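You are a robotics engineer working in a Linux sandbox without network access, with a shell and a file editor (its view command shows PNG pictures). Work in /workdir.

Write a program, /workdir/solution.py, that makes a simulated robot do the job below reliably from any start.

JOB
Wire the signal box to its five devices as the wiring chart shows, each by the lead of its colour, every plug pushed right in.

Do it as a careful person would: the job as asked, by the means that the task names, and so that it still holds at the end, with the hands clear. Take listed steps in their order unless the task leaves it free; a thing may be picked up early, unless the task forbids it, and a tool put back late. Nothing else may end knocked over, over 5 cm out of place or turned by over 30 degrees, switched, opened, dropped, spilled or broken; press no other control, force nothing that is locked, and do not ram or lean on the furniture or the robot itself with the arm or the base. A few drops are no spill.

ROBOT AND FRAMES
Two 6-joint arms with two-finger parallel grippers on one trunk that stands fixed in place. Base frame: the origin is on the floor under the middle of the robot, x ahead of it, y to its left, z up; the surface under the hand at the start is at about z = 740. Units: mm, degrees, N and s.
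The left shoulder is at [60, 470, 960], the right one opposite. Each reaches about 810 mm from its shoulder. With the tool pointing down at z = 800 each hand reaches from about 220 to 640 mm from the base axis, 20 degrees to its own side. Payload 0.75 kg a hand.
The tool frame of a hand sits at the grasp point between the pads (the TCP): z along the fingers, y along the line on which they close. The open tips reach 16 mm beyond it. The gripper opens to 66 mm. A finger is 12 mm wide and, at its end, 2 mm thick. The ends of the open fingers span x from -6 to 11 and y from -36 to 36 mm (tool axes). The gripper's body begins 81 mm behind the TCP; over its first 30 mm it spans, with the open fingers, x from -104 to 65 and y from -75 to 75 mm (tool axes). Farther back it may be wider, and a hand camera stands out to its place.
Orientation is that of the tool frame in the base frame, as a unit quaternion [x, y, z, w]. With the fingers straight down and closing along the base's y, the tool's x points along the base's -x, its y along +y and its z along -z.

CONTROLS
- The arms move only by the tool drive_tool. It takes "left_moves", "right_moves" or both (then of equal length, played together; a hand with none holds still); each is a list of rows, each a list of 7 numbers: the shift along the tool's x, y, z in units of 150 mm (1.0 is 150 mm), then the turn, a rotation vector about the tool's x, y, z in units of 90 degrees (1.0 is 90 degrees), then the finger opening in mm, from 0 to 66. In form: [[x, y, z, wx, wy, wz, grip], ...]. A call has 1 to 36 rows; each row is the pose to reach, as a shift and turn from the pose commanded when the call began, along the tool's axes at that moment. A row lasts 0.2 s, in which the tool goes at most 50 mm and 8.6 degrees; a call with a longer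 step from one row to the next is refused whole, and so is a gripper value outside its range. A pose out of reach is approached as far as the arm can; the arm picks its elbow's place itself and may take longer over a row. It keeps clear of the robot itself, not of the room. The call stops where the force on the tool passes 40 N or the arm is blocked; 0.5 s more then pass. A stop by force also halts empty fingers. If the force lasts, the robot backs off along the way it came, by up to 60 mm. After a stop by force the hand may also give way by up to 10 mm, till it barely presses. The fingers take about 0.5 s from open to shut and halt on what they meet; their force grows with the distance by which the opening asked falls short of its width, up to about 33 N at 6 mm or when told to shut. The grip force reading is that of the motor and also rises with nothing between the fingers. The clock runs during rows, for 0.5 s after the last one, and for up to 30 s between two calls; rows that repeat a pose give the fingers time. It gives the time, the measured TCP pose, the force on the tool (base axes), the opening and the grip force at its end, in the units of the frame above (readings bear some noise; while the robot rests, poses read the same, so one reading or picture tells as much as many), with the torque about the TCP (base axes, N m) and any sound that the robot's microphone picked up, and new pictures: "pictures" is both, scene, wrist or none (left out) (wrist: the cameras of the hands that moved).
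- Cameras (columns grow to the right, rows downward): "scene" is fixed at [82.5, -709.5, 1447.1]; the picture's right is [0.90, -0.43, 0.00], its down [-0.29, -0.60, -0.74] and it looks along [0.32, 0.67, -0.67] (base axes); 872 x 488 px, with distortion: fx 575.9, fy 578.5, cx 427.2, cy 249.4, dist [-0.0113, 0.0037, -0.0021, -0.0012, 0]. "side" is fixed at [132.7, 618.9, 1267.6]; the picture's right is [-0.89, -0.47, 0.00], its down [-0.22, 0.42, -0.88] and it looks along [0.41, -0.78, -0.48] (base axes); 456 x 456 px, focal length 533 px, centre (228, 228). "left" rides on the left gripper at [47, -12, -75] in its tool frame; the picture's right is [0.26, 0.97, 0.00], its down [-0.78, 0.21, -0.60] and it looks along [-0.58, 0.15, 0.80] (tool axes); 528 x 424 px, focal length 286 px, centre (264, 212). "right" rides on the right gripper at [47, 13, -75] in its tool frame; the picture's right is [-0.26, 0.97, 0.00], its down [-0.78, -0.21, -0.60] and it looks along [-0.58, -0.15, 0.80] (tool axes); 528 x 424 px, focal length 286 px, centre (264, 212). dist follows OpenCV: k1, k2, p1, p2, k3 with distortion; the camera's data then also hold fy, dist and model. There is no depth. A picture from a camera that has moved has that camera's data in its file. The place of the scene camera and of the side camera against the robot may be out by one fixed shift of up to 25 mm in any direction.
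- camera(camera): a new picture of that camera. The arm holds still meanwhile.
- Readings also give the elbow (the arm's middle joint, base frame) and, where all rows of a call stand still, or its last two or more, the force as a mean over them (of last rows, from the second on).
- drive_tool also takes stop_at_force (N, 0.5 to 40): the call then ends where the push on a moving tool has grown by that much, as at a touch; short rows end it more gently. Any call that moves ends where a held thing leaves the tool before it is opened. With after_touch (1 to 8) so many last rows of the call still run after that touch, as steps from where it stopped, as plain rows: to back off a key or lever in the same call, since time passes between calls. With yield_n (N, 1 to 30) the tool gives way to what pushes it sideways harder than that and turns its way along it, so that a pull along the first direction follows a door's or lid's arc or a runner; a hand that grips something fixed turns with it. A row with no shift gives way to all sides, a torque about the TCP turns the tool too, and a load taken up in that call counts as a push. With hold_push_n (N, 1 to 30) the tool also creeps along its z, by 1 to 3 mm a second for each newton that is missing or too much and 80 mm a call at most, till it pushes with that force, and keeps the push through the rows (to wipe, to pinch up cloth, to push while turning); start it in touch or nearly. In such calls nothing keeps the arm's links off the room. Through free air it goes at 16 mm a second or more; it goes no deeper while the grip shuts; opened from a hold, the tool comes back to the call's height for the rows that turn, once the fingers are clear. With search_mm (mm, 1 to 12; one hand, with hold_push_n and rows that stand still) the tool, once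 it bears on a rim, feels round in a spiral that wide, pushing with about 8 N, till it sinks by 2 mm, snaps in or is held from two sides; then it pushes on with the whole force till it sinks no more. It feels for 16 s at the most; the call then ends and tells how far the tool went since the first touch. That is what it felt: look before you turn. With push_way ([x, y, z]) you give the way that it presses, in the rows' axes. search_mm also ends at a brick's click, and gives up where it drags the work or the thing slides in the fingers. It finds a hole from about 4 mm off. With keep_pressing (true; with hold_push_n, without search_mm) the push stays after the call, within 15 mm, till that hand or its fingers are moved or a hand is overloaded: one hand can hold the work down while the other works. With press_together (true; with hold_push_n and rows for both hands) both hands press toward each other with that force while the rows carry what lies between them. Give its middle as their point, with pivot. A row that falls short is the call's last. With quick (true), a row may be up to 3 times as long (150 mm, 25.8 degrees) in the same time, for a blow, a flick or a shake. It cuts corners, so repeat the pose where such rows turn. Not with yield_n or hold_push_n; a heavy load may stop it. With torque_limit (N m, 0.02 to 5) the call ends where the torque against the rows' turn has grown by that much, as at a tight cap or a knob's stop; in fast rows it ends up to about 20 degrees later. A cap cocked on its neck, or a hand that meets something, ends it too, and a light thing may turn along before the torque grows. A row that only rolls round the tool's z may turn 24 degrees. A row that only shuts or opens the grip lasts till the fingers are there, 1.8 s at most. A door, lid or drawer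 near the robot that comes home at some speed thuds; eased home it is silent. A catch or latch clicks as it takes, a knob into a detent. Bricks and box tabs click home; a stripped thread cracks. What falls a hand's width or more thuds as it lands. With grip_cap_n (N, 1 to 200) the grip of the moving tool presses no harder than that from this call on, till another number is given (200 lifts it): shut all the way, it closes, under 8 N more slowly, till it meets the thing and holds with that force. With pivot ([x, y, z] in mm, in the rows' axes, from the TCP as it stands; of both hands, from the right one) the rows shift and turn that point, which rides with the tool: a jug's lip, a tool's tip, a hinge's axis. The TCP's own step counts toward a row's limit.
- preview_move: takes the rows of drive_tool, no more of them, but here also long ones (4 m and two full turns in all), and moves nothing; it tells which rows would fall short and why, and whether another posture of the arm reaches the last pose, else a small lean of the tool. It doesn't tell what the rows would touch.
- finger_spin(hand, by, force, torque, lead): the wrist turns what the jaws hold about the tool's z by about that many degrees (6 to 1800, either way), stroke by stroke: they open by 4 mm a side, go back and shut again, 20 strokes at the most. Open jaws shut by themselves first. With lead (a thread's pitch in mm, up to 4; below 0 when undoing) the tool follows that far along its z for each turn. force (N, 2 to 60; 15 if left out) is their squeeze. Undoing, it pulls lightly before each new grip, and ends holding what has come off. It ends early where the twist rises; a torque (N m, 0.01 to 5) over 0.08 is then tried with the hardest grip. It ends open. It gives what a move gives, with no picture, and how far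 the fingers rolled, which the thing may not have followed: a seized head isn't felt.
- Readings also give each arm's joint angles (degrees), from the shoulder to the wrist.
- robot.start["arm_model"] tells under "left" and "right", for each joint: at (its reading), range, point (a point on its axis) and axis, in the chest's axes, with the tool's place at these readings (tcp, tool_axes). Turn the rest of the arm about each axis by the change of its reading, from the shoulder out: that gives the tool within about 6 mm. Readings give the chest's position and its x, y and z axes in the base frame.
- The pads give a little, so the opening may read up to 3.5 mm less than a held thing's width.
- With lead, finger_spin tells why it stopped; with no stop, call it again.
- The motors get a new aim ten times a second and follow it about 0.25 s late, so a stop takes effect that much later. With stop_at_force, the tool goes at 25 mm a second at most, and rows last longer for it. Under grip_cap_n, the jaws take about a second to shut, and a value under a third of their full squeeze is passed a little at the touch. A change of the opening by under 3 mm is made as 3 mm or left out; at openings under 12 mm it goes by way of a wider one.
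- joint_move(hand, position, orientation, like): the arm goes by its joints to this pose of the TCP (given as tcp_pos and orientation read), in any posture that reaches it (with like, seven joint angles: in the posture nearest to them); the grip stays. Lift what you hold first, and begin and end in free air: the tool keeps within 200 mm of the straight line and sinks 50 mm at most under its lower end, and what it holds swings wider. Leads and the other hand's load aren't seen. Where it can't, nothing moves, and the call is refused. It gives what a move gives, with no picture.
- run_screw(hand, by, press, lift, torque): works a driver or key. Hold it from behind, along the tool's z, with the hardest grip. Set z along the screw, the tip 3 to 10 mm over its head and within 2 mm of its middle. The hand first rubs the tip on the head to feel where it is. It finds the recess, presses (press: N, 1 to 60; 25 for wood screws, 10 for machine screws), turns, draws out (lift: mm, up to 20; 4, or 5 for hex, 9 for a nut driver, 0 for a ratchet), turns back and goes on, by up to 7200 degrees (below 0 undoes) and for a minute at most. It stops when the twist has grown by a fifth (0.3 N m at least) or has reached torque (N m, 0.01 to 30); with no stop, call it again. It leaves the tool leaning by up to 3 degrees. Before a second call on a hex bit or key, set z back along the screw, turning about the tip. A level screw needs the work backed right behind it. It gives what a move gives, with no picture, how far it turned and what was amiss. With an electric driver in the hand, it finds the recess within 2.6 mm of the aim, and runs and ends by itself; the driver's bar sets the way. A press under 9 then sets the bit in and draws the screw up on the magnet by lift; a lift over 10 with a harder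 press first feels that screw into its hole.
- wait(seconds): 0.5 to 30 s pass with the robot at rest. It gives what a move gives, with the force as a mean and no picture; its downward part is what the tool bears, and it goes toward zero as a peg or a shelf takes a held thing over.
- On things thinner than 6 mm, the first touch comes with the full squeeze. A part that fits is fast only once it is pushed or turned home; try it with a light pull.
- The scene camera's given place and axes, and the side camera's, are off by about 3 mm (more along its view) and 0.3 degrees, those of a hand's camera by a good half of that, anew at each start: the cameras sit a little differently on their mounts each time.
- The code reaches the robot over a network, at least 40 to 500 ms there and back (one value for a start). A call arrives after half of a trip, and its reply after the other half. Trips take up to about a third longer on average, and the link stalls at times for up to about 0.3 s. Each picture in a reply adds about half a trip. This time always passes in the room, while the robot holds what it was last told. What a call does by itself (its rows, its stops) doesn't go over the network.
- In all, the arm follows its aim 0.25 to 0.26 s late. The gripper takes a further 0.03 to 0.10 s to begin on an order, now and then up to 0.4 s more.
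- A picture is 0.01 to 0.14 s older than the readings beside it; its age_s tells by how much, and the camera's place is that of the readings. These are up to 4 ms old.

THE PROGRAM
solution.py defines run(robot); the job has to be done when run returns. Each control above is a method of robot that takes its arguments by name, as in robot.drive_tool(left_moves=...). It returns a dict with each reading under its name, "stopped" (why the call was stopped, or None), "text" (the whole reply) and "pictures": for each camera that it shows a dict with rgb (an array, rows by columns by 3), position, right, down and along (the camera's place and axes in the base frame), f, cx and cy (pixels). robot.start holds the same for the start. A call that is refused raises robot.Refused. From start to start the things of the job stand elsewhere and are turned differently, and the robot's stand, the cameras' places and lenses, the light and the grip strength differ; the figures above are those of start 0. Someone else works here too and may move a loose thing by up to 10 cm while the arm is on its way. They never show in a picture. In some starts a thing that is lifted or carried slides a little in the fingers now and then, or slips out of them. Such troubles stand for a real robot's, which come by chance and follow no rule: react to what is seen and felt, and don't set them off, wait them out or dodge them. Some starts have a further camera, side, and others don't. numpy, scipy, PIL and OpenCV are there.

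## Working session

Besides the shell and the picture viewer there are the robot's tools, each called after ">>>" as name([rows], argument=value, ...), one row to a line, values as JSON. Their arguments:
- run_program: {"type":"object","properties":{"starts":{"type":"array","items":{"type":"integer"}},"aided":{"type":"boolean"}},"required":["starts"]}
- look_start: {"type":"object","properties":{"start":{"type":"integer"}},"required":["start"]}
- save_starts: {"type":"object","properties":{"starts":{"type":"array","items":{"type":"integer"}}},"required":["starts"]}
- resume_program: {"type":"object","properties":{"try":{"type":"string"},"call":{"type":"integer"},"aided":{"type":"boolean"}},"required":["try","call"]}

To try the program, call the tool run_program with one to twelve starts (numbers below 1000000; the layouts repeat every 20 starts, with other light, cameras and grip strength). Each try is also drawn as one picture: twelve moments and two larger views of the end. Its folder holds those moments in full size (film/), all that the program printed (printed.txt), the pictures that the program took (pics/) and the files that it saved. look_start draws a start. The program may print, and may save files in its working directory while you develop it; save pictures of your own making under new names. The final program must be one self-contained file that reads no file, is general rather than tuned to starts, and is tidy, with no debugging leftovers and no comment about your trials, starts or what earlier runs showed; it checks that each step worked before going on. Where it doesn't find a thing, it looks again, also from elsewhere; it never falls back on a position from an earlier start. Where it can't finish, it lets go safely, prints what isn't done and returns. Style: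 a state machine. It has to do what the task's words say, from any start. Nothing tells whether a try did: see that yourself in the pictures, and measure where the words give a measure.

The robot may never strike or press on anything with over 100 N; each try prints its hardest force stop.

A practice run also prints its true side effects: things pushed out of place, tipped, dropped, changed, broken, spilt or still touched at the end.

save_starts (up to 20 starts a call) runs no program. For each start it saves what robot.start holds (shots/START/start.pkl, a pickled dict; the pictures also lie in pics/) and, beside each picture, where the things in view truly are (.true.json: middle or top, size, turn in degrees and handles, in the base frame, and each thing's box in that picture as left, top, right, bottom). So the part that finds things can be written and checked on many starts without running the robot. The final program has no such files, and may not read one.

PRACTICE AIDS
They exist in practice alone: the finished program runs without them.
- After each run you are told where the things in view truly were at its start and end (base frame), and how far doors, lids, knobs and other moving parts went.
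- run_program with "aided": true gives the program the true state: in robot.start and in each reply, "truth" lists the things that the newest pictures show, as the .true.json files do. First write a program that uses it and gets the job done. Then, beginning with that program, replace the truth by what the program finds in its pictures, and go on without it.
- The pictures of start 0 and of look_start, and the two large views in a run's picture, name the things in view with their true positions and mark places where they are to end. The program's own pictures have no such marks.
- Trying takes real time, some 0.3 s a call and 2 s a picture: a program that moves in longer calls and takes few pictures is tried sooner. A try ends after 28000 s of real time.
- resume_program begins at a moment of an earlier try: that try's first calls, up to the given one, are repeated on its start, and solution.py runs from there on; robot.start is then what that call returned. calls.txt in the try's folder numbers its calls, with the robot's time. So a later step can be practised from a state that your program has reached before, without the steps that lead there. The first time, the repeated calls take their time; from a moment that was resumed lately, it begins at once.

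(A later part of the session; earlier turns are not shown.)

>>> run_program(starts=[2,3,6,7,9,10,11], aided=true)

```text
start 2: the program ran to its end; ended at 590 s after 349 calls; force stops 0; side effects: none; picture: runs/014_start2/film.png
truly, at the start (base frame, mm): green lead middle [290.0, 190.0, 743.0]; green plug middle [422.0, 167.0, 748.0], turned -114.0 degrees; green plug middle [396.0, 107.0, 748.0], turned -114.0 degrees; yellow lead middle [351.0, 26.0, 743.0]; yellow plug middle [476.0, 75.0, 748.0], turned -83.0 degrees; yellow plug middle [484.0, 9.0, 748.0], turned -83.0 degrees; blue lead middle [360.0, -271.0, 744.0]; blue plug middle [490.0, -245.0, 748.0], turned -93.0 degrees; blue plug middle [491.0, -302.0, 748.0], turned -90.0 degrees; orange lead middle [352.0, -210.0, 744.0]; orange plug middle [462.0, -132.0, 748.0], turned -68.0 degrees; orange plug middle [484.0, -192.0, 748.0], turned -69.0 degrees; red lead middle [370.0, -457.0, 743.0]; red plug middle [498.0, -417.0, 748.0], turned -87.0 degrees; red plug middle [502.0, -483.0, 748.0], turned -87.0 degrees
truly, at the end (base frame, mm): green lead middle [404.0, 12.0, 762.0]; green plug middle [533.0, 61.0, 782.0], turned -92.0 degrees; green plug middle [532.0, -39.0, 782.0], turned -93.0 degrees; yellow lead middle [424.0, 14.0, 760.0]; yellow plug middle [532.0, 150.0, 782.0], turned -90.0 degrees; yellow plug middle [533.0, -120.0, 782.0], turned -90.0 degrees; blue lead middle [414.0, -187.0, 761.0]; blue plug middle [533.0, -80.0, 782.0], turned -90.0 degrees; blue plug middle [533.0, -290.0, 782.0], turned -91.0 degrees; orange lead middle [411.0, -283.0, 756.0]; orange plug middle [533.0, -200.0, 781.0], turned -91.0 degrees; orange plug middle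 [533.0, -365.0, 781.0], turned -91.0 degrees; red lead middle [426.0, -299.0, 762.0]; red plug middle [533.0, -160.0, 782.0], turned -90.0 degrees; red plug middle [533.0, -440.0, 782.0], turned -90.0 degrees
END 10 350 calls

start 3: the program ran to its end; ended at 524 s after 328 calls; force stops 1, the hardest at 40 N; side effects: none; picture: runs/014_start3/film.png
truly, at the start (base frame, mm): green lead middle [364.0, 185.0, 743.0]; green plug middle [488.0, 236.0, 748.0], turned -82.0 degrees; green plug middle [498.0, 170.0, 748.0], turned -82.0 degrees; yellow lead middle [324.0, 50.0, 743.0]; yellow plug middle [456.0, 79.0, 748.0], turned -92.0 degrees; yellow plug middle [454.0, 13.0, 748.0], turned -92.0 degrees; blue lead middle [380.0, -265.0, 744.0]; blue plug middle [498.0, -240.0, 748.0], turned -101.0 degrees; blue plug middle [521.0, -303.0, 748.0], turned -96.0 degrees; orange lead middle [327.0, -198.0, 743.0]; orange plug middle [433.0, -113.0, 748.0], turned -64.0 degrees; orange plug middle [456.0, -170.0, 748.0], turned -67.0 degrees; red lead middle [353.0, -456.0, 743.0]; red plug middle [481.0, -416.0, 748.0], turned -87.0 degrees; red plug middle [485.0, -482.0, 748.0], turned -87.0 degrees; wiring chart middle [753.0, -106.0, 908.0], turned -89.0 degrees
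truly, at the end (base frame, mm): green lead middle [406.0, 9.0, 762.0]; green plug middle [533.0, 60.0, 782.0], turned -91.0 degrees; green plug middle [533.0, -40.0, 782.0], turned -91.0 degrees; yellow lead middle [425.0, 14.0, 763.0]; yellow plug middle [533.0, 150.0, 782.0], turned -90.0 degrees; yellow plug middle [533.0, -120.0, 783.0], turned -90.0 degrees; blue lead middle [415.0, -191.0, 759.0]; blue plug middle [532.0, -80.0, 782.0], turned -90.0 degrees; blue plug middle [533.0, -290.0, 782.0], turned -91.0 degrees; orange lead middle [441.0, -276.0, 769.0]; orange plug middle [533.0, -200.0, 782.0], turned -90.0 degrees; orange plug middle [533.0, -364.0, 782.0], turned -92.0 degrees; red lead middle [426.0, -300.0, 762.0]; red plug middle [533.0, -160.0, 782.0], turned -90.0 degrees; red plug middle [533.0, -440.0, 782.0], turned -91.0 degrees
END 10 329 calls

start 6: the program ran to its end; ended at 1007 s after 621 calls; force stops 0; side effects: none; picture: runs/014_start6/film.png
truly, at the start (base frame, mm): green lead middle [345.0, 233.0, 743.0]; green plug middle [476.0, 202.0, 748.0], turned -117.0 degrees; green plug middle [446.0, 144.0, 748.0], turned -117.0 degrees; yellow lead middle [356.0, 77.0, 743.0]; yellow plug middle [490.0, 67.0, 748.0], turned -109.0 degrees; yellow plug middle [469.0, 4.0, 748.0], turned -109.0 degrees; blue lead middle [305.0, -237.0, 743.0]; blue plug middle [438.0, -221.0, 748.0], turned -97.0 degrees; blue plug middle [430.0, -286.0, 748.0], turned -97.0 degrees; orange lead middle [331.0, -24.0, 743.0]; orange plug middle [463.0, -47.0, 748.0], turned -114.0 degrees; orange plug middle [436.0, -107.0, 748.0], turned -114.0 degrees; red lead middle [275.0, -402.0, 743.0]; red plug middle [389.0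, -331.0, 748.0], turned -72.0 degrees; red plug middle [409.0, -393.0, 748.0], turned -72.0 degrees; wiring chart middle [746.0, -106.0, 908.0], turned -89.0 degrees
truly, at the end (base frame, mm): green lead middle [406.0, 10.0, 762.0]; green plug middle [533.0, 60.0, 782.0], turned -91.0 degrees; green plug middle [533.0, -40.0, 782.0], turned -91.0 degrees; yellow lead middle [425.0, 16.0, 760.0]; yellow plug middle [533.0, 150.0, 782.0], turned -89.0 degrees; yellow plug middle [533.0, -120.0, 781.0], turned -91.0 degrees; blue lead middle [414.0, -185.0, 761.0]; blue plug middle [533.0, -80.0, 782.0], turned -90.0 degrees; blue plug middle [533.0, -290.0, 782.0], turned -91.0 degrees; orange lead middle [406.0, -284.0, 755.0]; orange plug middle [514.0, -184.0, 751.0], turned -79.0 degrees; orange plug middle [533.0, -365.0, 782.0], turned -91.0 degrees; red lead middle [425.0, -287.0, 763.0]; red plug middle [533.0, -161.0, 782.0], turned -88.0 degrees; red plug middle [532.0, -439.0, 782.0], turned -92.0 degrees
Not done: the orange lead is not plugged into 5.
END 9 622 calls

start 7: the program ran to its end; ended at 510 s after 293 calls; force stops 0; side effects: none; picture: runs/014_start7/film.png
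truly, at the start (base frame, mm): green lead middle [364.0, 86.0, 743.0]; green plug middle [459.0, 184.0, 748.0], turned -58.0 degrees; green plug middle [491.0, 126.0, 748.0], turned -57.0 degrees; yellow lead middle [323.0, -9.0, 743.0]; yellow plug middle [454.0, 21.0, 748.0], turned -88.0 degrees; yellow plug middle [452.0, -28.0, 748.0], turned -88.0 degrees; blue lead middle [338.0, -248.0, 743.0]; blue plug middle [469.0, -231.0, 748.0], turned -98.0 degrees; blue plug middle [466.0, -297.0, 748.0], turned -96.0 degrees; orange lead middle [315.0, -89.0, 743.0]; orange plug middle [448.0, -72.0, 748.0], turned -97.0 degrees; orange plug middle [440.0, -138.0, 748.0], turned -97.0 degrees; red lead middle [304.0, -369.0, 743.0]; red plug middle [438.0, -361.0, 748.0], turned -102.0 degrees; red plug middle [425.0, -426.0, 748.0], turned -102.0 degrees
truly, at the end (base frame, mm): green lead middle [406.0, 12.0, 762.0]; green plug middle [533.0, 60.0, 782.0], turned -91.0 degrees; green plug middle [533.0, -40.0, 782.0], turned -90.0 degrees; yellow lead middle [423.0, 14.0, 766.0]; yellow plug middle [532.0, 150.0, 782.0], turned -90.0 degrees; yellow plug middle [533.0, -120.0, 782.0], turned -90.0 degrees; blue lead middle [414.0, -190.0, 761.0]; blue plug middle [533.0, -81.0, 782.0], turned -88.0 degrees; blue plug middle [533.0, -290.0, 782.0], turned -90.0 degrees; orange lead middle [409.0, -283.0, 761.0]; orange plug middle [533.0, -200.0, 782.0], turned -90.0 degrees; orange plug middle [533.0, -365.0, 782.0], turned -90.0 degrees; red lead middle [427.0, -300.0, 761.0]; red plug middle [533.0, -160.0, 782.0], turned -90.0 degrees; red plug middle [533.0, -440.0, 782.0], turned -90.0 degrees
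END 10 294 calls

start 9: the program ran to its end; ended at 553 s after 324 calls; force stops 0; side effects: none; picture: runs/014_start9/film.png
truly, at the start (base frame, mm): green lead middle [344.0, 171.0, 743.0]; green plug middle [478.0, 177.0, 748.0], turned -102.0 degrees; green plug middle [465.0, 112.0, 748.0], turned -102.0 degrees; yellow lead middle [277.0, 34.0, 743.0]; yellow plug middle [410.0, 15.0, 748.0], turned -112.0 degrees; yellow plug middle [385.0, -46.0, 748.0], turned -112.0 degrees; blue lead middle [319.0, -295.0, 743.0]; blue plug middle [408.0, -195.0, 748.0], turned -56.0 degrees; blue plug middle [445.0, -249.0, 748.0], turned -56.0 degrees; orange lead middle [387.0, -71.0, 743.0]; orange plug middle [509.0, -6.0, 748.0], turned -103.0 degrees; orange plug middle [494.0, -70.0, 748.0], turned -103.0 degrees; red lead middle [364.0, -408.0, 743.0]; red plug middle [473.0, -330.0, 748.0], turned -69.0 degrees; red plug middle [497.0, -392.0, 748.0], turned -69.0 degrees; wiring chart middle [768.0, -139.0, 908.0], turned -83.0 degrees
truly, at the end (base frame, mm): green lead middle [406.0, 15.0, 762.0]; green plug middle [533.0, 60.0, 782.0], turned -90.0 degrees; green plug middle [533.0, -40.0, 782.0], turned -90.0 degrees; yellow lead middle [424.0, 15.0, 765.0]; yellow plug middle [533.0, 150.0, 782.0], turned -90.0 degrees; yellow plug middle [533.0, -120.0, 782.0], turned -89.0 degrees; blue lead middle [414.0, -187.0, 759.0]; blue plug middle [532.0, -80.0, 782.0], turned -90.0 degrees; blue plug middle [533.0, -290.0, 782.0], turned -91.0 degrees; orange lead middle [420.0, -311.0, 762.0]; orange plug middle [533.0, -200.0, 782.0], turned -90.0 degrees; orange plug middle [532.0, -365.0, 782.0], turned -90.0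 degrees; red lead middle [426.0, -299.0, 761.0]; red plug middle [532.0, -160.0, 782.0], turned -89.0 degrees; red plug middle [533.0, -440.0, 782.0], turned -90.0 degrees
END 10 325 calls

start 10: the program ran to its end; ended at 65 s after 15 calls; force stops 0; side effects: none; picture: runs/014_start10/film.png
truly, at the start (base frame, mm): green lead middle [354.0, 142.0, 745.0]; green plug middle [460.0, 226.0, 748.0], turned -67.0 degrees; green plug middle [485.0, 167.0, 748.0], turned -60.0 degrees; yellow lead middle [332.0, 121.0, 745.0]; yellow plug middle [468.0, 96.0, 748.0], turned -111.0 degrees; yellow plug middle [431.0, 32.0, 748.0], turned -116.0 degrees; blue lead middle [287.0, -305.0, 744.0]; blue plug middle [391.0, -220.0, 748.0], turned -69.0 degrees; blue plug middle [421.0, -282.0, 748.0], turned -65.0 degrees; orange lead middle [371.0, -11.0, 743.0]; orange plug middle [505.0, -14.0, 748.0], turned -105.0 degrees; orange plug middle [488.0, -77.0, 748.0], turned -105.0 degrees; red lead middle [282.0, -318.0, 746.0]; red plug middle [405.0, -371.0, 748.0], turned -128.0 degrees; red plug middle [366.0, -424.0, 748.0], turned -129.0 degrees
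truly, at the end (base frame, mm): green lead middle [354.0, 142.0, 745.0]; green plug middle [460.0, 226.0, 748.0], turned -67.0 degrees; green plug middle [485.0, 167.0, 748.0], turned -60.0 degrees; yellow lead middle [332.0, 121.0, 745.0]; yellow plug middle [468.0, 96.0, 748.0], turned -111.0 degrees; yellow plug middle [431.0, 32.0, 748.0], turned -116.0 degrees; blue lead middle [287.0, -305.0, 744.0]; blue plug middle [391.0, -220.0, 748.0], turned -69.0 degrees; blue plug middle [421.0, -282.0, 748.0], turned -65.0 degrees; orange lead middle [371.0, -11.0, 743.0]; orange plug middle [505.0, -14.0, 748.0], turned -105.0 degrees; orange plug middle [488.0, -77.0, 748.0], turned -105.0 degrees; red lead middle [282.0, -318.0, 746.0]; red plug middle [405.0, -371.0, 748.0], turned -128.0 degrees; red plug middle [366.0, -424.0, 748.0], turned -129.0 degrees
Not done: nothing is wired, as the box, the devices or the chart could not be made out.
END 0 16 calls

start 11: the program ran to its end; ended at 748 s after 426 calls; force stops 0; side effects: none; picture: runs/014_start11/film.png
truly, at the start (base frame, mm): green lead middle [288.0, 163.0, 743.0]; green plug middle [420.0, 189.0, 748.0], turned -93.0 degrees; green plug middle [417.0, 123.0, 748.0], turned -93.0 degrees; yellow lead middle [361.0, 0.0, 743.0]; yellow plug middle [489.0, 42.0, 748.0], turned -86.0 degrees; yellow plug middle [493.0, -24.0, 748.0], turned -86.0 degrees; blue lead middle [339.0, -236.0, 743.0]; blue plug middle [471.0, -265.0, 748.0], turned -116.0 degrees; blue plug middle [441.0, -324.0, 748.0], turned -116.0 degrees; orange lead middle [324.0, -111.0, 743.0]; orange plug middle [458.0, -93.0, 748.0], turned -97.0 degrees; orange plug middle [450.0, -159.0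, 748.0], turned -97.0 degrees; red lead middle [335.0, -394.0, 743.0]; red plug middle [466.0, -365.0, 748.0], turned -92.0 degrees; red plug middle [464.0, -431.0, 748.0], turned -92.0 degrees; stores carton middle [794.0, -437.0, 771.0], turned -89.0 degrees
truly, at the end (base frame, mm): green lead middle [406.0, 11.0, 763.0]; green plug middle [533.0, 60.0, 782.0], turned -90.0 degrees; green plug middle [533.0, -40.0, 782.0], turned -89.0 degrees; yellow lead middle [424.0, 15.0, 761.0]; yellow plug middle [533.0, 150.0, 782.0], turned -90.0 degrees; yellow plug middle [532.0, -120.0, 782.0], turned -90.0 degrees; blue lead middle [428.0, -208.0, 766.0]; blue plug middle [533.0, -80.0, 781.0], turned 167.0 degrees; blue plug middle [533.0, -290.0, 782.0], turned -90.0 degrees; orange lead middle [413.0, -262.0, 765.0]; orange plug middle [533.0, -200.0, 782.0], turned -90.0 degrees; orange plug middle [533.0, -365.0, 782.0], turned -91.0 degrees; red lead middle [428.0, -288.0, 766.0]; red plug middle [533.0, -160.0, 782.0], turned -90.0 degrees; red plug middle [533.0, -440.0, 782.0], turned -90.0 degrees
END 10 427 calls
```

```bash
cd /workdir && cat runs/014_start10/states.txt | cut -c1-400; cat src/d_chart.py; cat show.py; echo; cat runs/014_start6/states.txt | cut -c1-150 | grep -v " carry \| lay_down  " | tail -150
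```

```text
  8 r survey    8c 15.8s > learn_wiring  540.8329538475076 [('r', 401, -369, -38, 1), ('b', 368, -226, -158, 1), ('b', 417, -280, 24, 1), ('y', 501, -10, -14, 0), ('y', 484, -74, -14, 1), ('y', 427, 34, -26, 1), ('g', 456, 228, 23, 1), ('g', 481, 169, 29, 1), ('o', 500, -11, -15, 1), ('y', 464, 98, -20, 1)]
 12 r learn_wiring  4c 12.2s > None  {}
END []
# ------------------------------------------------------------------ the chart

def read_chart(view, face, votes):
    """Reads what stands at the two ends of each coloured line; keeps the best match of each pair in votes."""
    middle = np.array([face + 210, view.t[1], TABLE + 160])
    down = turn(Y * 30) @ -Z
    gray = view.flatten(view.gray, middle, -Y, down, 900, 500)
    paper = .6 * np.percentile(view.gray, 95)
    for colour in HUES:
        tint = view.flatten(view.tint[colour], middle, -Y, down, 900, 500)
        count, labels, boxes, _ = cv2.connectedComponentsWithStats(np.uint8(tint > .4))
        for label in (k for k in range(1, count) if boxes[k, 2] > 110 and boxes[k, 3] < .5 * boxes[k, 2]):
            rows, columns = np.nonzero(labels == label)
            slope = np.degrees(np.arctan(np.polyfit(columns, rows, 1)[0]))
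            for names, end, middle_at, width in ((PORTS, columns.min(), -29, 60), (DEVICES, columns.max(), 58, 150)):
                at = float(end), float(rows[np.abs(columns - end) < 6].mean())
                M = cv2.getRotationMatrix2D(at, slope, 1)
                M[:, 2] += np.array([width / 2 - middle_at, 24]) - at
                field = cv2.warpAffine(gray, M, (width, 48))
                for name in names if np.median(field) > paper else ():
                    votes[colour, name] = max(votes.get((colour, name), 0), text_match(field, name.center(3)))


def text_match(field, text):
    best = 0
    for height in np.geomspace(15, 30, 11):
        for stretch in (.92, 1, 1.08):
            ink = cv2.GaussianBlur(lettering(text, height, stretch * height / CAP * text_width(text), 1.), (0, 0), 1)
            if ink.shape[1] < field.shape[1]:
                best = max(best, likeness(field, -ink).max())
    return best


def wiring_from(votes):
    """Each colour's port and device, or None while the chart is not read beyond doubt."""
    wiring = {colour: [] for colour in HUES}
    for names in (PORTS, DEVICES):
        table = np.array([[votes.get((colour, name), 0) for name in names] for colour in HUES])
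        rows, columns = linear_sum_assignment(-table)
        if table[rows, columns].min() < .78 or (table.argmax(1) != columns).any():
            return None
        for colour, column in zip(HUES, columns):
            wiring[colour].append(names[column])
    return wiring


import sys
from geo import *
L=load(sys.argv[1]); ims=[]
crop=None;k=1;n=3
for a in sorted(sys.argv[2:],key=lambda a:"=" not in a):
    if a.startswith('c='): crop=[int(x) for x in a[2:].split(',')];continue
    if a.startswith('k='): k=float(a[2:]);continue
    if a.startswith('n='): n=int(a[2:]);continue
    i,_,cam=a.partition(':');P=L[int(i)][2]['pictures']
    cam=cam or [c for c in P if c in('left','right')][0]
    im=P[cam]['rgb']
    if cam in('left','right'): im=im[::-1,::-1]
    if crop: im=im[crop[1]:crop[3],crop[0]:crop[2]]
    ims.append(lab(up(im,k) if k!=1 else im,a))
save('z',grid(ims,n))

134 r choose    0c  0.0s > approach  green->1 [ 445  146] -27 own 0.95 pinch [ 0  0  0  0]
136 l approach  2c  0.4s > plan  green->1 [ 446  143] -27 own 0.95 pinch [ 0  0  0  0]
136 l plan      0c  0.0s > grasp  tilt 20 where -9.5 roll -20.0
148 l aim       2c  0.2s > feel  hole [ 0.1 -0.1] held [-12.7   0.8  14.5] [-0.  -0.9  1.1]
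154 l feel      6c  0.0s > push  tip [ 6.   0.4 -0.9] F [-16.9   8.1  -1.5] snap False
157 l push      3c  0.0s > release  tip [13.   0.7 -1. ] F [-18.8   0.2  -0.8] snap True
      gap 1 -1.9
161 l release   4c  0.3s > choose  
161 l choose    0c  0.0s > approach  yellow->DOOR [ 493   68] 28 own 0.99 pinch [ 0  0  0  0]
162 l approach  1c  0.4s > plan  yellow->DOOR [ 493   68] 28 own 0.98 pinch [ 0  0  0  0]
162 l plan      0c  0.0s > grasp  tilt 20 where -9.5 roll -0.0
174 l aim       2c  0.2s > feel  hole [ 0.1  0.1] held [-11.7   0.1  17. ] [-0.  -0.9  0.2]
179 l feel      5c  0.0s > push  tip [ 4.  -0.2 -0.2] F [-8.7  2.5  1.7] snap False
182 l push      3c  0.0s > release  tip [12.  -0.  -0.3] F [-30.8   9.7   2.2] snap True
      gap DOOR -1.6
186 l release   4c  0.3s > choose  
186 l choose    0c  0.0s > approach  green->CHUCK [ 478  200] 46 own 0.86 pinch [ 0  0  0  0]
187 l approach  1c  0.3s > plan  green->CHUCK [ 478  201] 47 own 0.95 pinch [ 0  0  0  0]
187 l plan      0c  0.0s > grasp  tilt 20 where -9.5 roll -0.0
199 l aim       2c  0.3s > feel  hole [-0.1 -0. ] held [-10.4   0.9  14.5] [-0.  -1.2  1.9]
204 l feel      5c  0.0s > push  tip [ 4.3  0.6 -0.4] F [-14.5  10.    0.2] snap False
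207 l push      3c  0.0s > release  tip [12.5  1.2 -0.5] F [-26.4   9.6  -1. ] snap True
      gap CHUCK -2.1
211 l release   4c  0.3s > choose  
211 l choose    0c  0.0s > approach  blue->2 [ 443 -220] 3 own 0.95 pinch [ 0  0  0  0]
213 r approach  2c  0.2s > plan  blue->2 [ 442 -218] 3 own 0.63 CROSSED pinch [  0  72   0  85]
213 r plan      0c  0.0s > grasp  tilt 20 where -9.5 spot [ 430. -180.] 17
232 r let_go    4c  0.3s > choose  
232 r choose    0c  0.0s > approach  red->STOP [ 411 -393] 18 own 0.98 pinch [ 0  0  0  0]
233 r approach  1c  0.3s > plan  red->STOP [ 410 -392] 18 own 0.97 pinch [ 0  0  0  0]
233 r plan      0c  0.0s > grasp  tilt 13 where -9.5 roll 20.0
245 r aim       2c  0.2s > feel  hole [ 0.  -0.2] held [-9.1  0.2 12.8] [ 0.   0.1  1.9]
287 r feel     42c  0.3s > aim  tip [ 1.1 -1.8 -2.8] F [-6.4 -1.2 -6.2] snap False
290 r aim       3c  0.3s > feel  hole [-0.1 -0. ] held [-8.7  0.6 12.7] [-0.   0.8  1.2]
296 r feel      6c  0.0s > push  tip [ 6.2  0.8  0.5] F [-16.7   1.8  -0.8] snap False
298 r push      2c  0.0s > release  tip [ 11.6   0.9   0.3] F [-19.6   0.4  -2. ] snap True
      gap STOP -1.3
302 r release   4c  0.3s > choose  
302 r choose    0c  0.0s > approach  blue->2 [ 424 -193] 20 own 0.99 pinch [  65   76   37  115]
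303 r approach  1c  0.2s > plan  blue->2 [ 424 -192] 20 own 0.99 pinch [ 56  65  22  63]
303 r plan      0c  0.0s > grasp  tilt 20 where 7.5 spot [ 450. -230.] 7
311 r grasp     8c  0.1s > let_go  w 16.8
315 r let_go    4c  0.3s > choose  
315 r choose    0c  0.0s > approach  blue->2 [ 425 -199] 22 own 0.99 pinch [ 67  59  39  28]
316 r approach  1c  0.3s > plan  blue->2 [ 425 -198] 23 own 0.99 pinch [ 61  60  25  66]
316 r plan      0c  0.0s > grasp  tilt 20 where 7.5 spot [ 430. -240.] 9
333 r let_go    4c  0.5s > choose  
333 r choose    0c  0.0s > approach  blue->2 [ 438 -231] 18 own 0.92 CROSSED pinch [ 39  51  56   0]
334 r approach  1c  0.4s > plan  blue->2 [ 438 -231] 18 own 0.96 pinch [ 56  52  60  24]
334 r plan      0c  0.0s > grasp  tilt 20 where -9.5 roll 0.0
345 grasp TROUBLE Trouble('the plug has slipped out')
346 r recover   1c  0.0s > let_go  
350 r let_go    4c  0.4s > choose  
350 r choose    0c  0.0s > approach  blue->2 [ 412 -228] 26 own 0.98 pinch [ 67  69  58  70]
351 r approach  1c  0.3s > plan  blue->2 [ 412 -228] 27 own 0.99 pinch [ 61  62  59  63]
351 r plan      0c  0.0s > grasp  tilt 20 where -9.5 roll 0.0
365 r aim       2c  0.4s > put_aside  hole [ 0.1 -0.1] held [-17.1   0.4  16.9] [ 0.  -3.3  1.6]
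375 r let_go    4c  0.4s > choose  
375 r choose    0c  0.0s > approach  red->4 [ 390 -318] 57 own 0.97 pinch [  0  65   0  15]
376 r approach  1c  0.3s > plan  red->4 [ 390 -316] 57 own 0.97 pinch [  0   3   0  58]
376 r plan      0c  0.0s > grasp  tilt 20 where -9.5 roll 0.0
388 r aim       2c  0.3s > feel  hole [ 0.   0.1] held [-10.   -0.1  16.1] [-0.  -0.6  1. ]
394 r feel      6c  0.1s > push  tip [ 5.9  0.2 -1. ] F [-11.4  -2.3  -2.7] snap False
397 r push      3c  0.0s > release  tip [13.3  0.5 -1.3] F [-24.   -3.6  -1. ] snap True
      gap 4 -1.4
401 r release   4c  0.4s > choose  
401 r choose    0c  0.0s > approach  blue->2 [460 -99] 33 own 0.82 CROSSED pinch [ 28   0  32   0]
402 r approach  1c  0.4s > plan  blue->2 [461 -98] 35 own 0.98 CROSSED pinch [  0   0  34   0]
402 r plan      0c  0.0s > grasp  tilt 20 where -9.5 roll 0.0
416 r aim       2c  0.3s > feel  hole [-0. -0.] held [-10.7   0.1  15.9] [-0.  -0.8  0.5]
421 r feel      5c  0.0s > push  tip [ 4.2  0.3 -0.3] F [-10.5  -3.9   1.8] snap False
424 r push      3c  0.0s > release  tip [12.5  0.4 -0.3] F [-23.1  -6.3  -2.7] snap True
      gap 2 -1.4
428 r release   4c  0.3s > choose  
428 r choose    0c  0.0s > inspect  
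      gap STOP -1.5
      gap LAMP -1.4
      gap AIR -1.8
      gap 5 None
432 r inspect   4c  1.2s > choose  
432 r choose    0c  0.0s > search  5
434 r search    2c  0.6s > choose  
434 r choose    0c  0.0s > approach  orange->5 [ 456 -190] 52 own 0.78 CROSSED pinch [  0  70  16  91]
435 r approach  1c  0.3s > plan  orange->5 [ 457 -188] 51 own 0.99 pinch [ 58  14  60  10]
435 r plan      0c  0.0s > grasp  tilt 20 where -45.0 spot [ 420. -160.] 34
454 r let_go    4c  0.3s > choose  
454 r choose    0c  0.0s > approach  orange->5 [ 448 -190] 32 own 0.96 CROSSED pinch [ 56  28  28   3]
455 r approach  1c  0.2s > plan  orange->5 [ 448 -190] 30 own 0.99 pinch [ 61  18  57   7]
455 r plan      0c  0.0s > grasp  tilt 20 where -31.0 spot [ 440. -140.] 34
474 r let_go    4c  0.3s > choose  
474 r choose    0c  0.0s > approach  orange->5 [ 448 -144] 26 own 0.94 pinch [ 10   0   0   0]
475 r approach  1c  0.3s > plan  orange->5 [ 448 -143] 29 own 0.96 pinch [ 8  0  0  0]
475 r plan      0c  0.0s > grasp  tilt 20 where 7.5 spot [390. -90.] 34
483 r grasp     8c  0.1s > let_go  w 19.5
487 r let_go    4c  0.2s > choose  
487 r choose    0c  0.0s > approach  orange->5 [ 446 -144] 27 own 0.97 pinch [ 9  0  0  0]
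488 r approach  1c  0.4s > plan  orange->5 [ 448 -143] 29 own 0.95 pinch [ 8  0  0  0]
488 r plan      0c  0.0s > grasp  tilt 20 where -9.5 roll 0.0
496 r grasp     8c  0.1s > let_go  w 21.1
500 r let_go    4c  0.3s > choose  
500 r choose    0c  0.0s > approach  orange->5 [ 448 -145] 27 own 0.96 pinch [  9   0   0  10]
501 r approach  1c  0.3s > plan  orange->5 [ 449 -145] 27 own 0.95 pinch [ 11   0   0   0]
501 r plan      0c  0.0s > grasp  tilt 20 where -9.5 roll 0.0
509 r grasp     8c  0.0s > let_go  w 21.1
513 r let_go    4c  0.2s > choose  
513 r choose    0c  0.0s > approach  orange->5 [ 448 -145] 27 own 0.96 pinch [  8   0   0  10]
514 r approach  1c  0.2s > plan  orange->5 [ 449 -145] 27 own 0.95 pinch [  9   0   0  10]
514 r plan      0c  0.0s > grasp  tilt 20 where -9.5 roll 0.0
522 r grasp     8c  0.0s > let_go  w 20.7
526 r let_go    4c  0.4s > choose  
526 r choose    0c  0.0s > approach  orange->5 [ 449 -146] 27 own 0.95 pinch [ 9  0  0  0]
527 r approach  1c  0.3s > plan  orange->5 [ 449 -145] 28 own 0.95 pinch [ 9  0  0  0]
527 r plan      0c  0.0s > grasp  tilt 20 where -9.5 roll 0.0
535 r grasp     8c  0.0s > let_go  w 20.7
539 r let_go    4c  0.3s > choose  
539 r choose    0c  0.0s > approach  orange->5 [ 449 -146] 27 own 0.96 pinch [ 8  0  0  9]
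540 r approach  1c  0.4s > plan  orange->5 [ 450 -145] 27 own 0.95 pinch [ 9  0  0  0]
540 r plan      0c  0.0s > grasp  tilt 20 where -9.5 roll 0.0
548 r grasp     8c  0.0s > let_go  w 21.1
552 r let_go    4c  0.3s > choose  
552 r choose    0c  0.0s > approach  orange->5 [ 449 -146] 29 own 0.95 pinch [ 8  0  0  6]
553 r approach  1c  0.3s > plan  orange->5 [ 451 -145] 28 own 0.95 pinch [ 11   0   0   0]
553 r plan      0c  0.0s > grasp  tilt 20 where -9.5 roll 0.0
561 r grasp     8c  0.1s > let_go  w 21.1
565 r let_go    4c  0.3s > choose  
565 r choose    0c  0.0s > approach  orange->5 [ 450 -146] 39 own 0.95 pinch [ 1  0  0  4]
566 r approach  1c  0.3s > plan  orange->5 [ 451 -145] 33 own 0.93 pinch [ 9  0  0  1]
566 r plan      0c  0.0s > grasp  tilt 20 where -9.5 roll 0.0
574 r grasp     8c  0.1s > let_go  w 19.9
578 r let_go    4c  0.3s > choose  
578 r choose    0c  0.0s > approach  orange->5 [ 451 -147] 41 own 0.95 pinch [  0   0   0  20]
579 r approach  1c  0.3s > plan  orange->5 [ 452 -146] 37 own 0.94 pinch [ 8  0  0  0]
579 r plan      0c  0.0s > grasp  tilt 20 where -9.5 roll 0.0
593 r aim       2c  0.3s > feel  hole [ 0.1  0.1] held [-14.6   0.3  14.6] [ 0.2 -2.5 12.8]
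598 r feel      5c  0.0s > push  tip [ 9.7 -2.5  3.6] F [-7.  -4.2  0.9] snap False
604 r push      6c  0.0s > release  tip [ 15.6   2.6   5. ] F [-18.4   5.8  -4. ] snap False
      gap 5 None
608 r release   4c  0.5s > choose  
608 r choose    0c  0.0s > inspect  
      gap STOP 0.4
      gap LAMP -1.4
      gap AIR -1.5
      gap 4 -1.0
      gap 3 -0.1
      gap 2 -2.0
      gap 1 -1.5
      gap CHUCK -1.8
      gap DOOR -1.4
618 l inspect  10c  3.5s > None  
END ['1', '2', '3', '4', 'AIR', 'CHUCK', 'DOOR', 'LAMP', 'STOP']
```

>>> run_program(starts=[12,13,15,16,17,18,19], aided=true)

```text
start 12: the simulator could not run this start; take another

start 13: the program ran to its end; ended at 972 s after 463 calls; force stops 0; side effects: none; picture: runs/015_start13/film.png
truly, at the start (base frame, mm): green lead middle [325.0, 119.0, 744.0]; green plug middle [444.0, 180.0, 748.0], turned -76.0 degrees; green plug middle [461.0, 116.0, 748.0], turned -79.0 degrees; yellow lead middle [283.0, 49.0, 744.0]; yellow plug middle [413.0, 12.0, 748.0], turned -119.0 degrees; yellow plug middle [380.0, -45.0, 748.0], turned -121.0 degrees; blue lead middle [303.0, -254.0, 743.0]; blue plug middle [434.0, -220.0, 748.0], turned -89.0 degrees; blue plug middle [435.0, -286.0, 748.0], turned -89.0 degrees; orange lead middle [349.0, -91.0, 743.0]; orange plug middle [484.0, -85.0, 748.0], turned -102.0 degrees; orange plug middle [470.0, -150.0, 748.0], turned -102.0 degrees; red lead middle [365.0, -467.0, 743.0]; red plug middle [462.0, -373.0, 748.0], turned -60.0 degrees; red plug middle [495.0, -431.0, 748.0], turned -60.0 degrees
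truly, at the end (base frame, mm): green lead middle [414.0, 10.0, 766.0]; green plug middle [532.0, 60.0, 783.0], turned 89.0 degrees; green plug middle [532.0, -39.0, 782.0], turned 89.0 degrees; yellow lead middle [437.0, 2.0, 767.0]; yellow plug middle [533.0, 150.0, 782.0], turned -88.0 degrees; yellow plug middle [533.0, -120.0, 782.0], turned -90.0 degrees; blue lead middle [425.0, -210.0, 763.0]; blue plug middle [533.0, -80.0, 782.0], turned -89.0 degrees; blue plug middle [534.0, -290.0, 782.0], turned -90.0 degrees; orange lead middle [415.0, -273.0, 765.0]; orange plug middle [533.0, -200.0, 782.0], turned -91.0 degrees; orange plug middle [534.0, -365.0, 782.0], turned -90.0 degrees; red lead middle [428.0, -289.0, 764.0]; red plug middle [533.0, -160.0, 781.0], turned -89.0 degrees; red plug middle [534.0, -440.0, 782.0], turned -91.0 degrees
END 10 464 calls

start 15: the program ran to its end; ended at 842 s after 474 calls; force stops 0; side effects: none; picture: runs/015_start15/film.png
truly, at the start (base frame, mm): green lead middle [363.0, 176.0, 743.0]; green plug middle [495.0, 201.0, 748.0], turned -93.0 degrees; green plug middle [492.0, 135.0, 748.0], turned -93.0 degrees; yellow lead middle [282.0, 14.0, 743.0]; yellow plug middle [411.0, 43.0, 748.0], turned -93.0 degrees; yellow plug middle [413.0, -18.0, 748.0], turned -93.0 degrees; blue lead middle [346.0, -200.0, 743.0]; blue plug middle [479.0, -220.0, 748.0], turned -113.0 degrees; blue plug middle [453.0, -281.0, 748.0], turned -113.0 degrees; orange lead middle [353.0, -2.0, 746.0]; orange plug middle [501.0, -18.0, 748.0], turned -107.0 degrees; orange plug middle [447.0, -80.0, 748.0], turned -106.0 degrees; red lead middle [364.0, -427.0, 743.0]; red plug middle [487.0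, -372.0, 748.0], turned -80.0 degrees; red plug middle [498.0, -437.0, 748.0], turned -80.0 degrees
truly, at the end (base frame, mm): green lead middle [406.0, 9.0, 759.0]; green plug middle [533.0, 60.0, 782.0], turned -90.0 degrees; green plug middle [533.0, -40.0, 782.0], turned -89.0 degrees; yellow lead middle [424.0, 15.0, 764.0]; yellow plug middle [533.0, 150.0, 782.0], turned -90.0 degrees; yellow plug middle [533.0, -120.0, 782.0], turned -90.0 degrees; blue lead middle [415.0, -184.0, 759.0]; blue plug middle [533.0, -80.0, 782.0], turned -91.0 degrees; blue plug middle [533.0, -290.0, 782.0], turned -90.0 degrees; orange lead middle [426.0, -283.0, 765.0]; orange plug middle [533.0, -365.0, 782.0], turned -90.0 degrees; orange plug middle [533.0, -200.0, 782.0], turned -90.0 degrees; red lead middle [426.0, -300.0, 761.0]; red plug middle [533.0, -160.0, 781.0], turned -89.0 degrees; red plug middle [533.0, -440.0, 782.0], turned -90.0 degrees
END 10 475 calls

start 16: the program ran to its end; ended at 744 s after 418 calls; force stops 0; side effects: none; picture: runs/015_start16/film.png
truly, at the start (base frame, mm): green lead middle [272.0, 9.0, 743.0]; green plug middle [379.0, 90.0, 748.0], turned -67.0 degrees; green plug middle [405.0, 30.0, 748.0], turned -65.0 degrees; yellow lead middle [373.0, 41.0, 744.0]; yellow plug middle [495.0, 101.0, 748.0], turned -111.0 degrees; yellow plug middle [471.0, 39.0, 748.0], turned -111.0 degrees; blue lead middle [269.0, -236.0, 746.0]; blue plug middle [393.0, -184.0, 748.0], turned -75.0 degrees; blue plug middle [403.0, -243.0, 748.0], turned -82.0 degrees; orange lead middle [370.0, -248.0, 743.0]; orange plug middle [469.0, -156.0, 748.0], turned -61.0 degrees; orange plug middle [500.0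, -215.0, 748.0], turned -62.0 degrees; red lead middle [284.0, -291.0, 744.0]; red plug middle [417.0, -322.0, 748.0], turned -118.0 degrees; red plug middle [384.0, -379.0, 748.0], turned -115.0 degrees; stores carton middle [794.0, -437.0, 771.0], turned -89.0 degrees
truly, at the end (base frame, mm): green lead middle [406.0, 6.0, 761.0]; green plug middle [533.0, 60.0, 782.0], turned -90.0 degrees; green plug middle [533.0, -40.0, 782.0], turned -89.0 degrees; yellow lead middle [439.0, -12.0, 768.0]; yellow plug middle [532.0, 150.0, 782.0], turned -89.0 degrees; yellow plug middle [533.0, -120.0, 782.0], turned -91.0 degrees; blue lead middle [433.0, -184.0, 767.0]; blue plug middle [533.0, -290.0, 782.0], turned -90.0 degrees; blue plug middle [533.0, -80.0, 782.0], turned -90.0 degrees; orange lead middle [410.0, -281.0, 759.0]; orange plug middle [533.0, -200.0, 782.0], turned -90.0 degrees; orange plug middle [533.0, -365.0, 782.0], turned -90.0 degrees; red lead middle [426.0, -301.0, 765.0]; red plug middle [533.0, -160.0, 782.0], turned -89.0 degrees; red plug middle [533.0, -440.0, 782.0], turned -90.0 degrees
END 10 419 calls

start 17: the program ran to its end; ended at 688 s after 421 calls; force stops 0; side effects: none; picture: runs/015_start17/film.png
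truly, at the start (base frame, mm): green lead middle [365.0, 115.0, 745.0]; green plug middle [457.0, 196.0, 748.0], turned -66.0 degrees; green plug middle [496.0, 167.0, 748.0], turned -58.0 degrees; yellow lead middle [280.0, 48.0, 745.0]; yellow plug middle [400.0, 4.0, 748.0], turned -130.0 degrees; yellow plug middle [373.0, -57.0, 748.0], turned -123.0 degrees; blue lead middle [315.0, -215.0, 743.0]; blue plug middle [450.0, -209.0, 748.0], turned -101.0 degrees; blue plug middle [437.0, -273.0, 748.0], turned -101.0 degrees; orange lead middle [362.0, 37.0, 743.0]; orange plug middle [492.0, 2.0, 748.0], turned -124.0 degrees; orange plug middle [458.0, -57.0, 748.0], turned -117.0 degrees; red lead middle [294.0, -377.0, 743.0]; red plug middle [429.0, -377.0, 748.0], turned -104.0 degrees; red plug middle [413.0, -441.0, 748.0], turned -104.0 degrees; stores carton middle [794.0, -437.0, 771.0], turned -89.0 degrees
truly, at the end (base frame, mm): green lead middle [405.0, 8.0, 762.0]; green plug middle [532.0, 60.0, 782.0], turned -91.0 degrees; green plug middle [533.0, -40.0, 782.0], turned -90.0 degrees; yellow lead middle [429.0, 7.0, 764.0]; yellow plug middle [533.0, -120.0, 782.0], turned 90.0 degrees; yellow plug middle [533.0, 150.0, 782.0], turned -89.0 degrees; blue lead middle [416.0, -194.0, 759.0]; blue plug middle [533.0, -80.0, 782.0], turned -89.0 degrees; blue plug middle [533.0, -290.0, 782.0], turned -90.0 degrees; orange lead middle [415.0, -252.0, 762.0]; orange plug middle [533.0, -199.0, 782.0], turned -93.0 degrees; orange plug middle [532.0, -364.0, 782.0], turned -93.0 degrees; red lead middle [427.0, -299.0, 762.0]; red plug middle [533.0, -160.0, 782.0], turned -89.0 degrees; red plug middle [533.0, -440.0, 782.0], turned -90.0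 degrees
END 10 422 calls

start 18: the program ran to its end; ended at 1251 s after 699 calls; force stops 0; side effects: none; picture: runs/015_start18/film.png
truly, at the start (base frame, mm): green lead middle [354.0, 81.0, 745.0]; green plug middle [460.0, 155.0, 748.0], turned -76.0 degrees; green plug middle [493.0, 94.0, 748.0], turned -70.0 degrees; yellow lead middle [352.0, 45.0, 744.0]; yellow plug middle [481.0, 27.0, 748.0], turned -111.0 degrees; yellow plug middle [469.0, -23.0, 748.0], turned -107.0 degrees; blue lead middle [347.0, -257.0, 743.0]; blue plug middle [482.0, -259.0, 748.0], turned -105.0 degrees; blue plug middle [465.0, -323.0, 748.0], turned -105.0 degrees; orange lead middle [332.0, -113.0, 743.0]; orange plug middle [466.0, -95.0, 748.0], turned -97.0 degrees; orange plug middle [458.0, -161.0, 748.0], turned -97.0 degrees; red lead middle [297.0, -465.0, 743.0]; red plug middle [397.0, -374.0, 748.0], turned -62.0 degrees; red plug middle [428.0, -432.0, 748.0], turned -62.0 degrees
truly, at the end (base frame, mm): green lead middle [431.0, 44.0, 764.0]; green plug middle [533.0, 60.0, 782.0], turned -91.0 degrees; green plug middle [532.0, -39.0, 782.0], turned -93.0 degrees; yellow lead middle [427.0, 14.0, 757.0]; yellow plug middle [454.0, 125.0, 752.0], turned -70.0 degrees; yellow plug middle [534.0, -120.0, 782.0], turned -90.0 degrees; blue lead middle [414.0, -186.0, 759.0]; blue plug middle [533.0, -80.0, 782.0], turned -90.0 degrees; blue plug middle [532.0, -290.0, 781.0], turned -90.0 degrees; orange lead middle [410.0, -282.0, 758.0]; orange plug middle [533.0, -200.0, 781.0], turned -91.0 degrees; orange plug middle [533.0, -365.0, 782.0], turned -90.0 degrees; red lead middle [425.0, -300.0, 765.0]; red plug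 middle [533.0, -160.0, 782.0], turned -91.0 degrees; red plug middle [533.0, -440.0, 782.0], turned -90.0 degrees
Not done: the yellow lead is not plugged into DOOR.
END 9 700 calls

start 19: the program ran to its end; ended at 1240 s after 534 calls; force stops 4, the hardest at 40 N; side effects: none; picture: runs/015_start19/film.png
truly, at the start (base frame, mm): green lead middle [271.0, -7.0, 743.0]; green plug middle [368.0, 86.0, 748.0], turned -60.0 degrees; green plug middle [401.0, 28.0, 748.0], turned -60.0 degrees; yellow lead middle [377.0, 102.0, 747.0]; yellow plug middle [505.0, 63.0, 748.0], turned -126.0 degrees; yellow plug middle [467.0, 9.0, 748.0], turned -126.0 degrees; blue lead middle [324.0, -283.0, 743.0]; blue plug middle [429.0, -200.0, 748.0], turned -66.0 degrees; blue plug middle [456.0, -260.0, 748.0], turned -69.0 degrees; orange lead middle [302.0, -131.0, 743.0]; orange plug middle [430.0, -90.0, 748.0], turned -86.0 degrees; orange plug middle [434.0, -155.0, 748.0], turned -86.0 degrees; red lead middle [285.0, -323.0, 745.0]; red plug middle [414.0, -360.0, 748.0], turned -120.0 degrees; red plug middle [382.0, -417.0, 748.0], turned -119.0 degrees
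truly, at the end (base frame, mm): green lead middle [404.0, 10.0, 760.0]; green plug middle [533.0, 60.0, 782.0], turned -89.0 degrees; green plug middle [530.0, -40.0, 781.0], turned -91.0 degrees; yellow lead middle [484.0, -13.0, 785.0]; yellow plug middle [536.0, 101.0, 748.0], turned -87.0 degrees; yellow plug middle [534.0, -115.0, 751.0], turned -24.0 degrees; blue lead middle [417.0, -202.0, 760.0]; blue plug middle [533.0, -80.0, 781.0], turned -90.0 degrees; blue plug middle [533.0, -290.0, 782.0], turned -91.0 degrees; orange lead middle [420.0, -247.0, 762.0]; orange plug middle [533.0, -200.0, 782.0], turned -90.0 degrees; orange plug middle [533.0, -365.0, 782.0], turned -90.0 degrees; red lead middle [425.0, -296.0, 768.0]; red plug middle [533.0, -160.0, 783.0], turned -89.0 degrees; red plug middle [533.0, -440.0, 782.0], turned -91.0 degrees
Not done: the yellow lead is not plugged into 3.
Not done: the yellow lead is not plugged into DOOR.
Not done: the green lead is not plugged into 1.
END 7 535 calls
```

```bash
cd /workdir && cp -r src old/src_ctx5 && cat geo.py && python show.py runs/014_start10 8 7 3 9 n=2
```

```text
import numpy as np, cv2, pickle
def proj(c,P):
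    P=np.asarray(P,float); d=P-np.array(c['position'])
    x=d@np.array(c['right']);y=d@np.array(c['down']);z=d@np.array(c['along'])
    x=x/z;y=y/z
    if 'dist' in c:
        k1,k2,p1,p2,k3=c['dist'];r2=x*x+y*y;k=1+k1*r2+k2*r2*r2
        x,y=x*k+2*p1*x*y+p2*(r2+2*x*x),y*k+p1*(r2+2*y*y)+2*p2*x*y
    return np.stack([c['f']*x+c['cx'],c.get('fy',c['f'])*y+c['cy']],-1)
def ray(c,uv):
    uv=np.asarray(uv,float)
    x=(uv[...,0]-c['cx'])/c['f'];y=(uv[...,1]-c['cy'])/c.get('fy',c['f'])
    d=x[...,None]*np.array(c['right'])+y[...,None]*np.array(c['down'])+np.array(c['along'])
    return d/np.linalg.norm(d,axis=-1,keepdims=True)
def warp(c,o,u,v,w,h):
    J,I=np.meshgrid(np.arange(w),np.arange(h))
    P=np.array(o)+J[...,None]*np.array(u)+I[...,None]*np.array(v)
    q=proj(c,P).astype(np.float32)
    return cv2.remap(c['rgb'],q[...,0]-.5,q[...,1]-.5,cv2.INTER_CUBIC)
def start(i): return pickle.load(open(f'/workdir/shots/{i}/start.pkl','rb'))
def save(n,im): cv2.imwrite('/workdir/v/'+n+'.png',np.ascontiguousarray(im[...,::-1]))
def load(run):
    import glob
    p=sorted(glob.glob(f'/workdir/runs/{run}*'))[0]
    f=open(glob.glob(p+'/**/log.pkl',recursive=True)[0],'rb');o=[]
    try:
        while 1:o.append(pickle.load(f))
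    except EOFError: return o
def grid(ims,n):
    h=max(i.shape[0] for i in ims);w=max(i.shape[1] for i in ims)
    ims=[np.pad(i,((0,h-i.shape[0]),(0,w-i.shape[1]),(0,0))) for i in ims]
    while len(ims)%n: ims.append(np.zeros_like(ims[0]))
    return np.vstack([np.hstack(ims[i:i+n]) for i in range(0,len(ims),n)])
def up(im,k): return cv2.resize(np.ascontiguousarray(im),None,fx=k,fy=k,interpolation=cv2.INTER_CUBIC if k>1 else cv2.INTER_AREA)
def lab(im,t):
    im=np.ascontiguousarray(im).copy();cv2.putText(im,str(t),(4,16),0,.55,(255,255,0),2);return im
def scatter(series,title='',w=420,h=330):
    im=np.full((h,w,3),255,np.uint8);P=np.vstack([np.c_[x,y] for x,y in series]);lo,hi=np.nanmin(P,0),np.nanmax(P,0);sp=hi-lo+1e-9;lo=lo-.05*sp;hi=hi+.05*sp
    f=lambda x,y:(int(35+(x-lo[0])/(hi[0]-lo[0])*(w-40)),int(h-20-(y-lo[1])/(hi[1]-lo[1])*(h-40)))
    for k in(0,1):
        st=10**np.floor(np.log10((hi[k]-lo[k])/2.5));st*=1 if (hi[k]-lo[k])/st<8 else 2 if (hi[k]-lo[k])/st<16 else 5
        for t in np.arange(np.ceil(lo[k]/st),hi[k]/st)*st:
            a,b=(f(t,lo[1]),f(t,hi[1])) if k==0 else (f(lo[0],t),f(hi[0],t));cv2.line(im,a,b,(120,)*3 if abs(t)<1e-9 else (215,)*3,1)
            cv2.putText(im,'%g'%round(t,6),(a[0]-8,h-5) if k==0 else (0,a[1]+4),0,.38,(0,0,0),1)
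    C=[(220,0,0),(0,150,0),(0,0,230),(220,140,0),(160,0,200),(0,160,170),(90,90,90),(0,0,0)]
    for i,(x,y) in enumerate(series):
        for a,b in zip(x,y):
            if np.isfinite(a+b): cv2.circle(im,f(a,b),2,C[i%8],-1)
    cv2.putText(im,title,(40,14),0,.5,(0,0,0),1);return imTraceback (most recent call last):
  File "/workdir/show.py", line 3, in <module>
    L=load(sys.argv[1]); ims=[]
  File "/workdir/geo.py", line 24, in load
    p=sorted(glob.glob(f'/workdir/runs/{run}*'))[0]
      ~~~~~~~~~~~~~~~~~~~~~~~~~~~~~~~~~~~~~~~~~~^^^
IndexError: list index out of range
```

View /workdir/v/z.png

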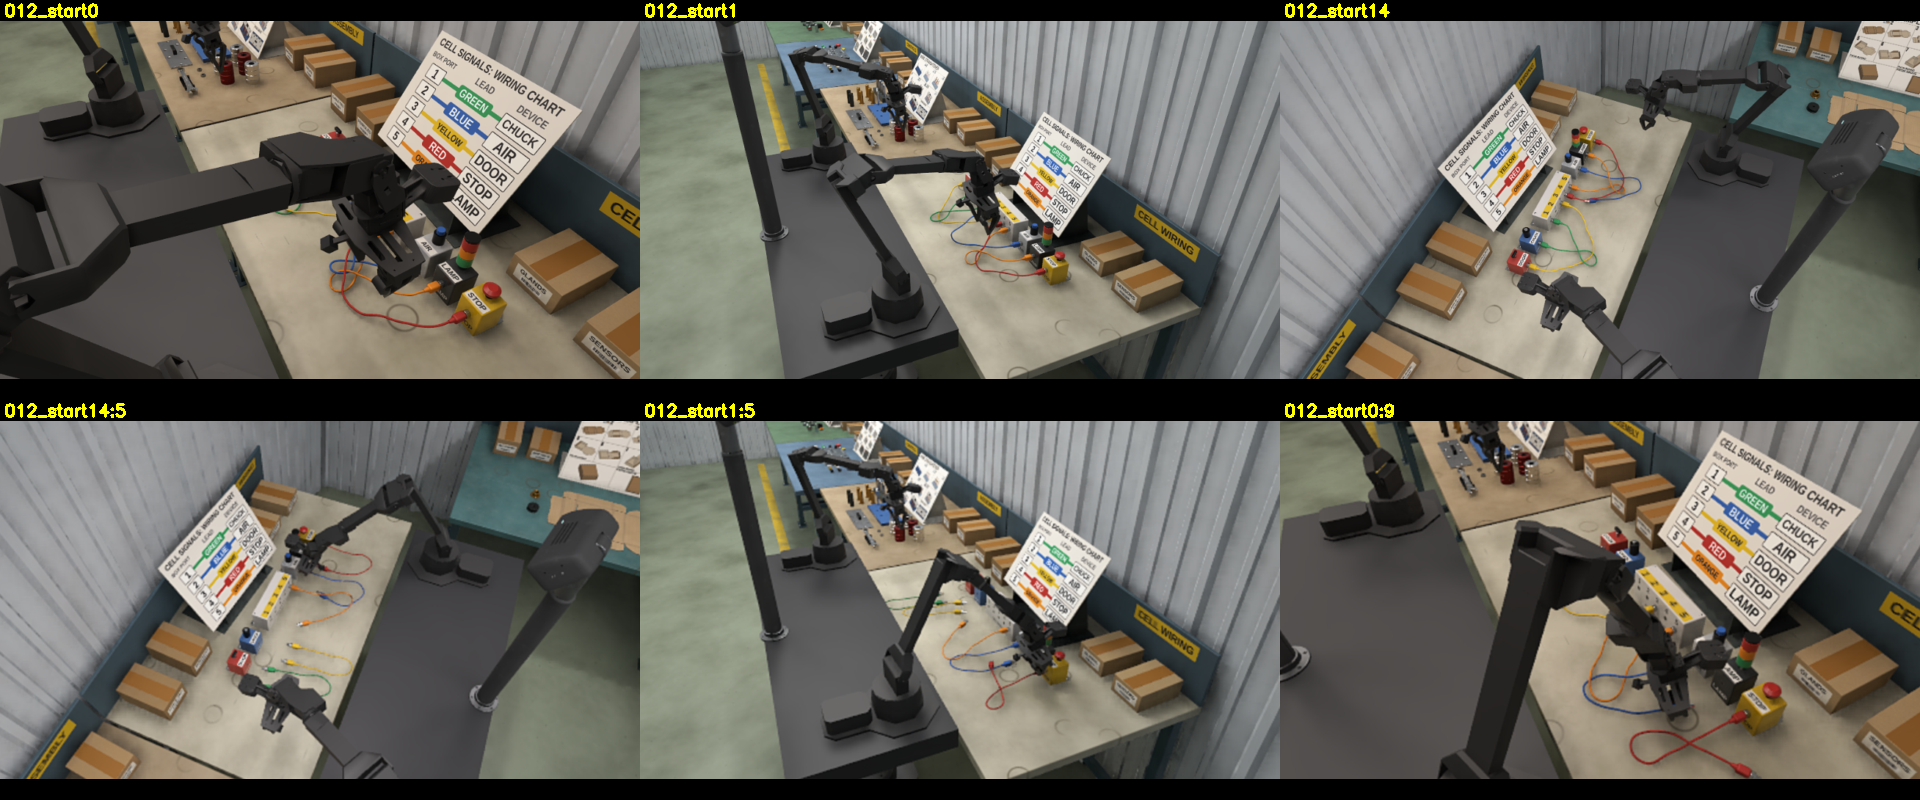

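```bash
cd /workdir && python show.py 014_start10 8 7 3 9 10 11 n=3
```

```text
(no output)
```

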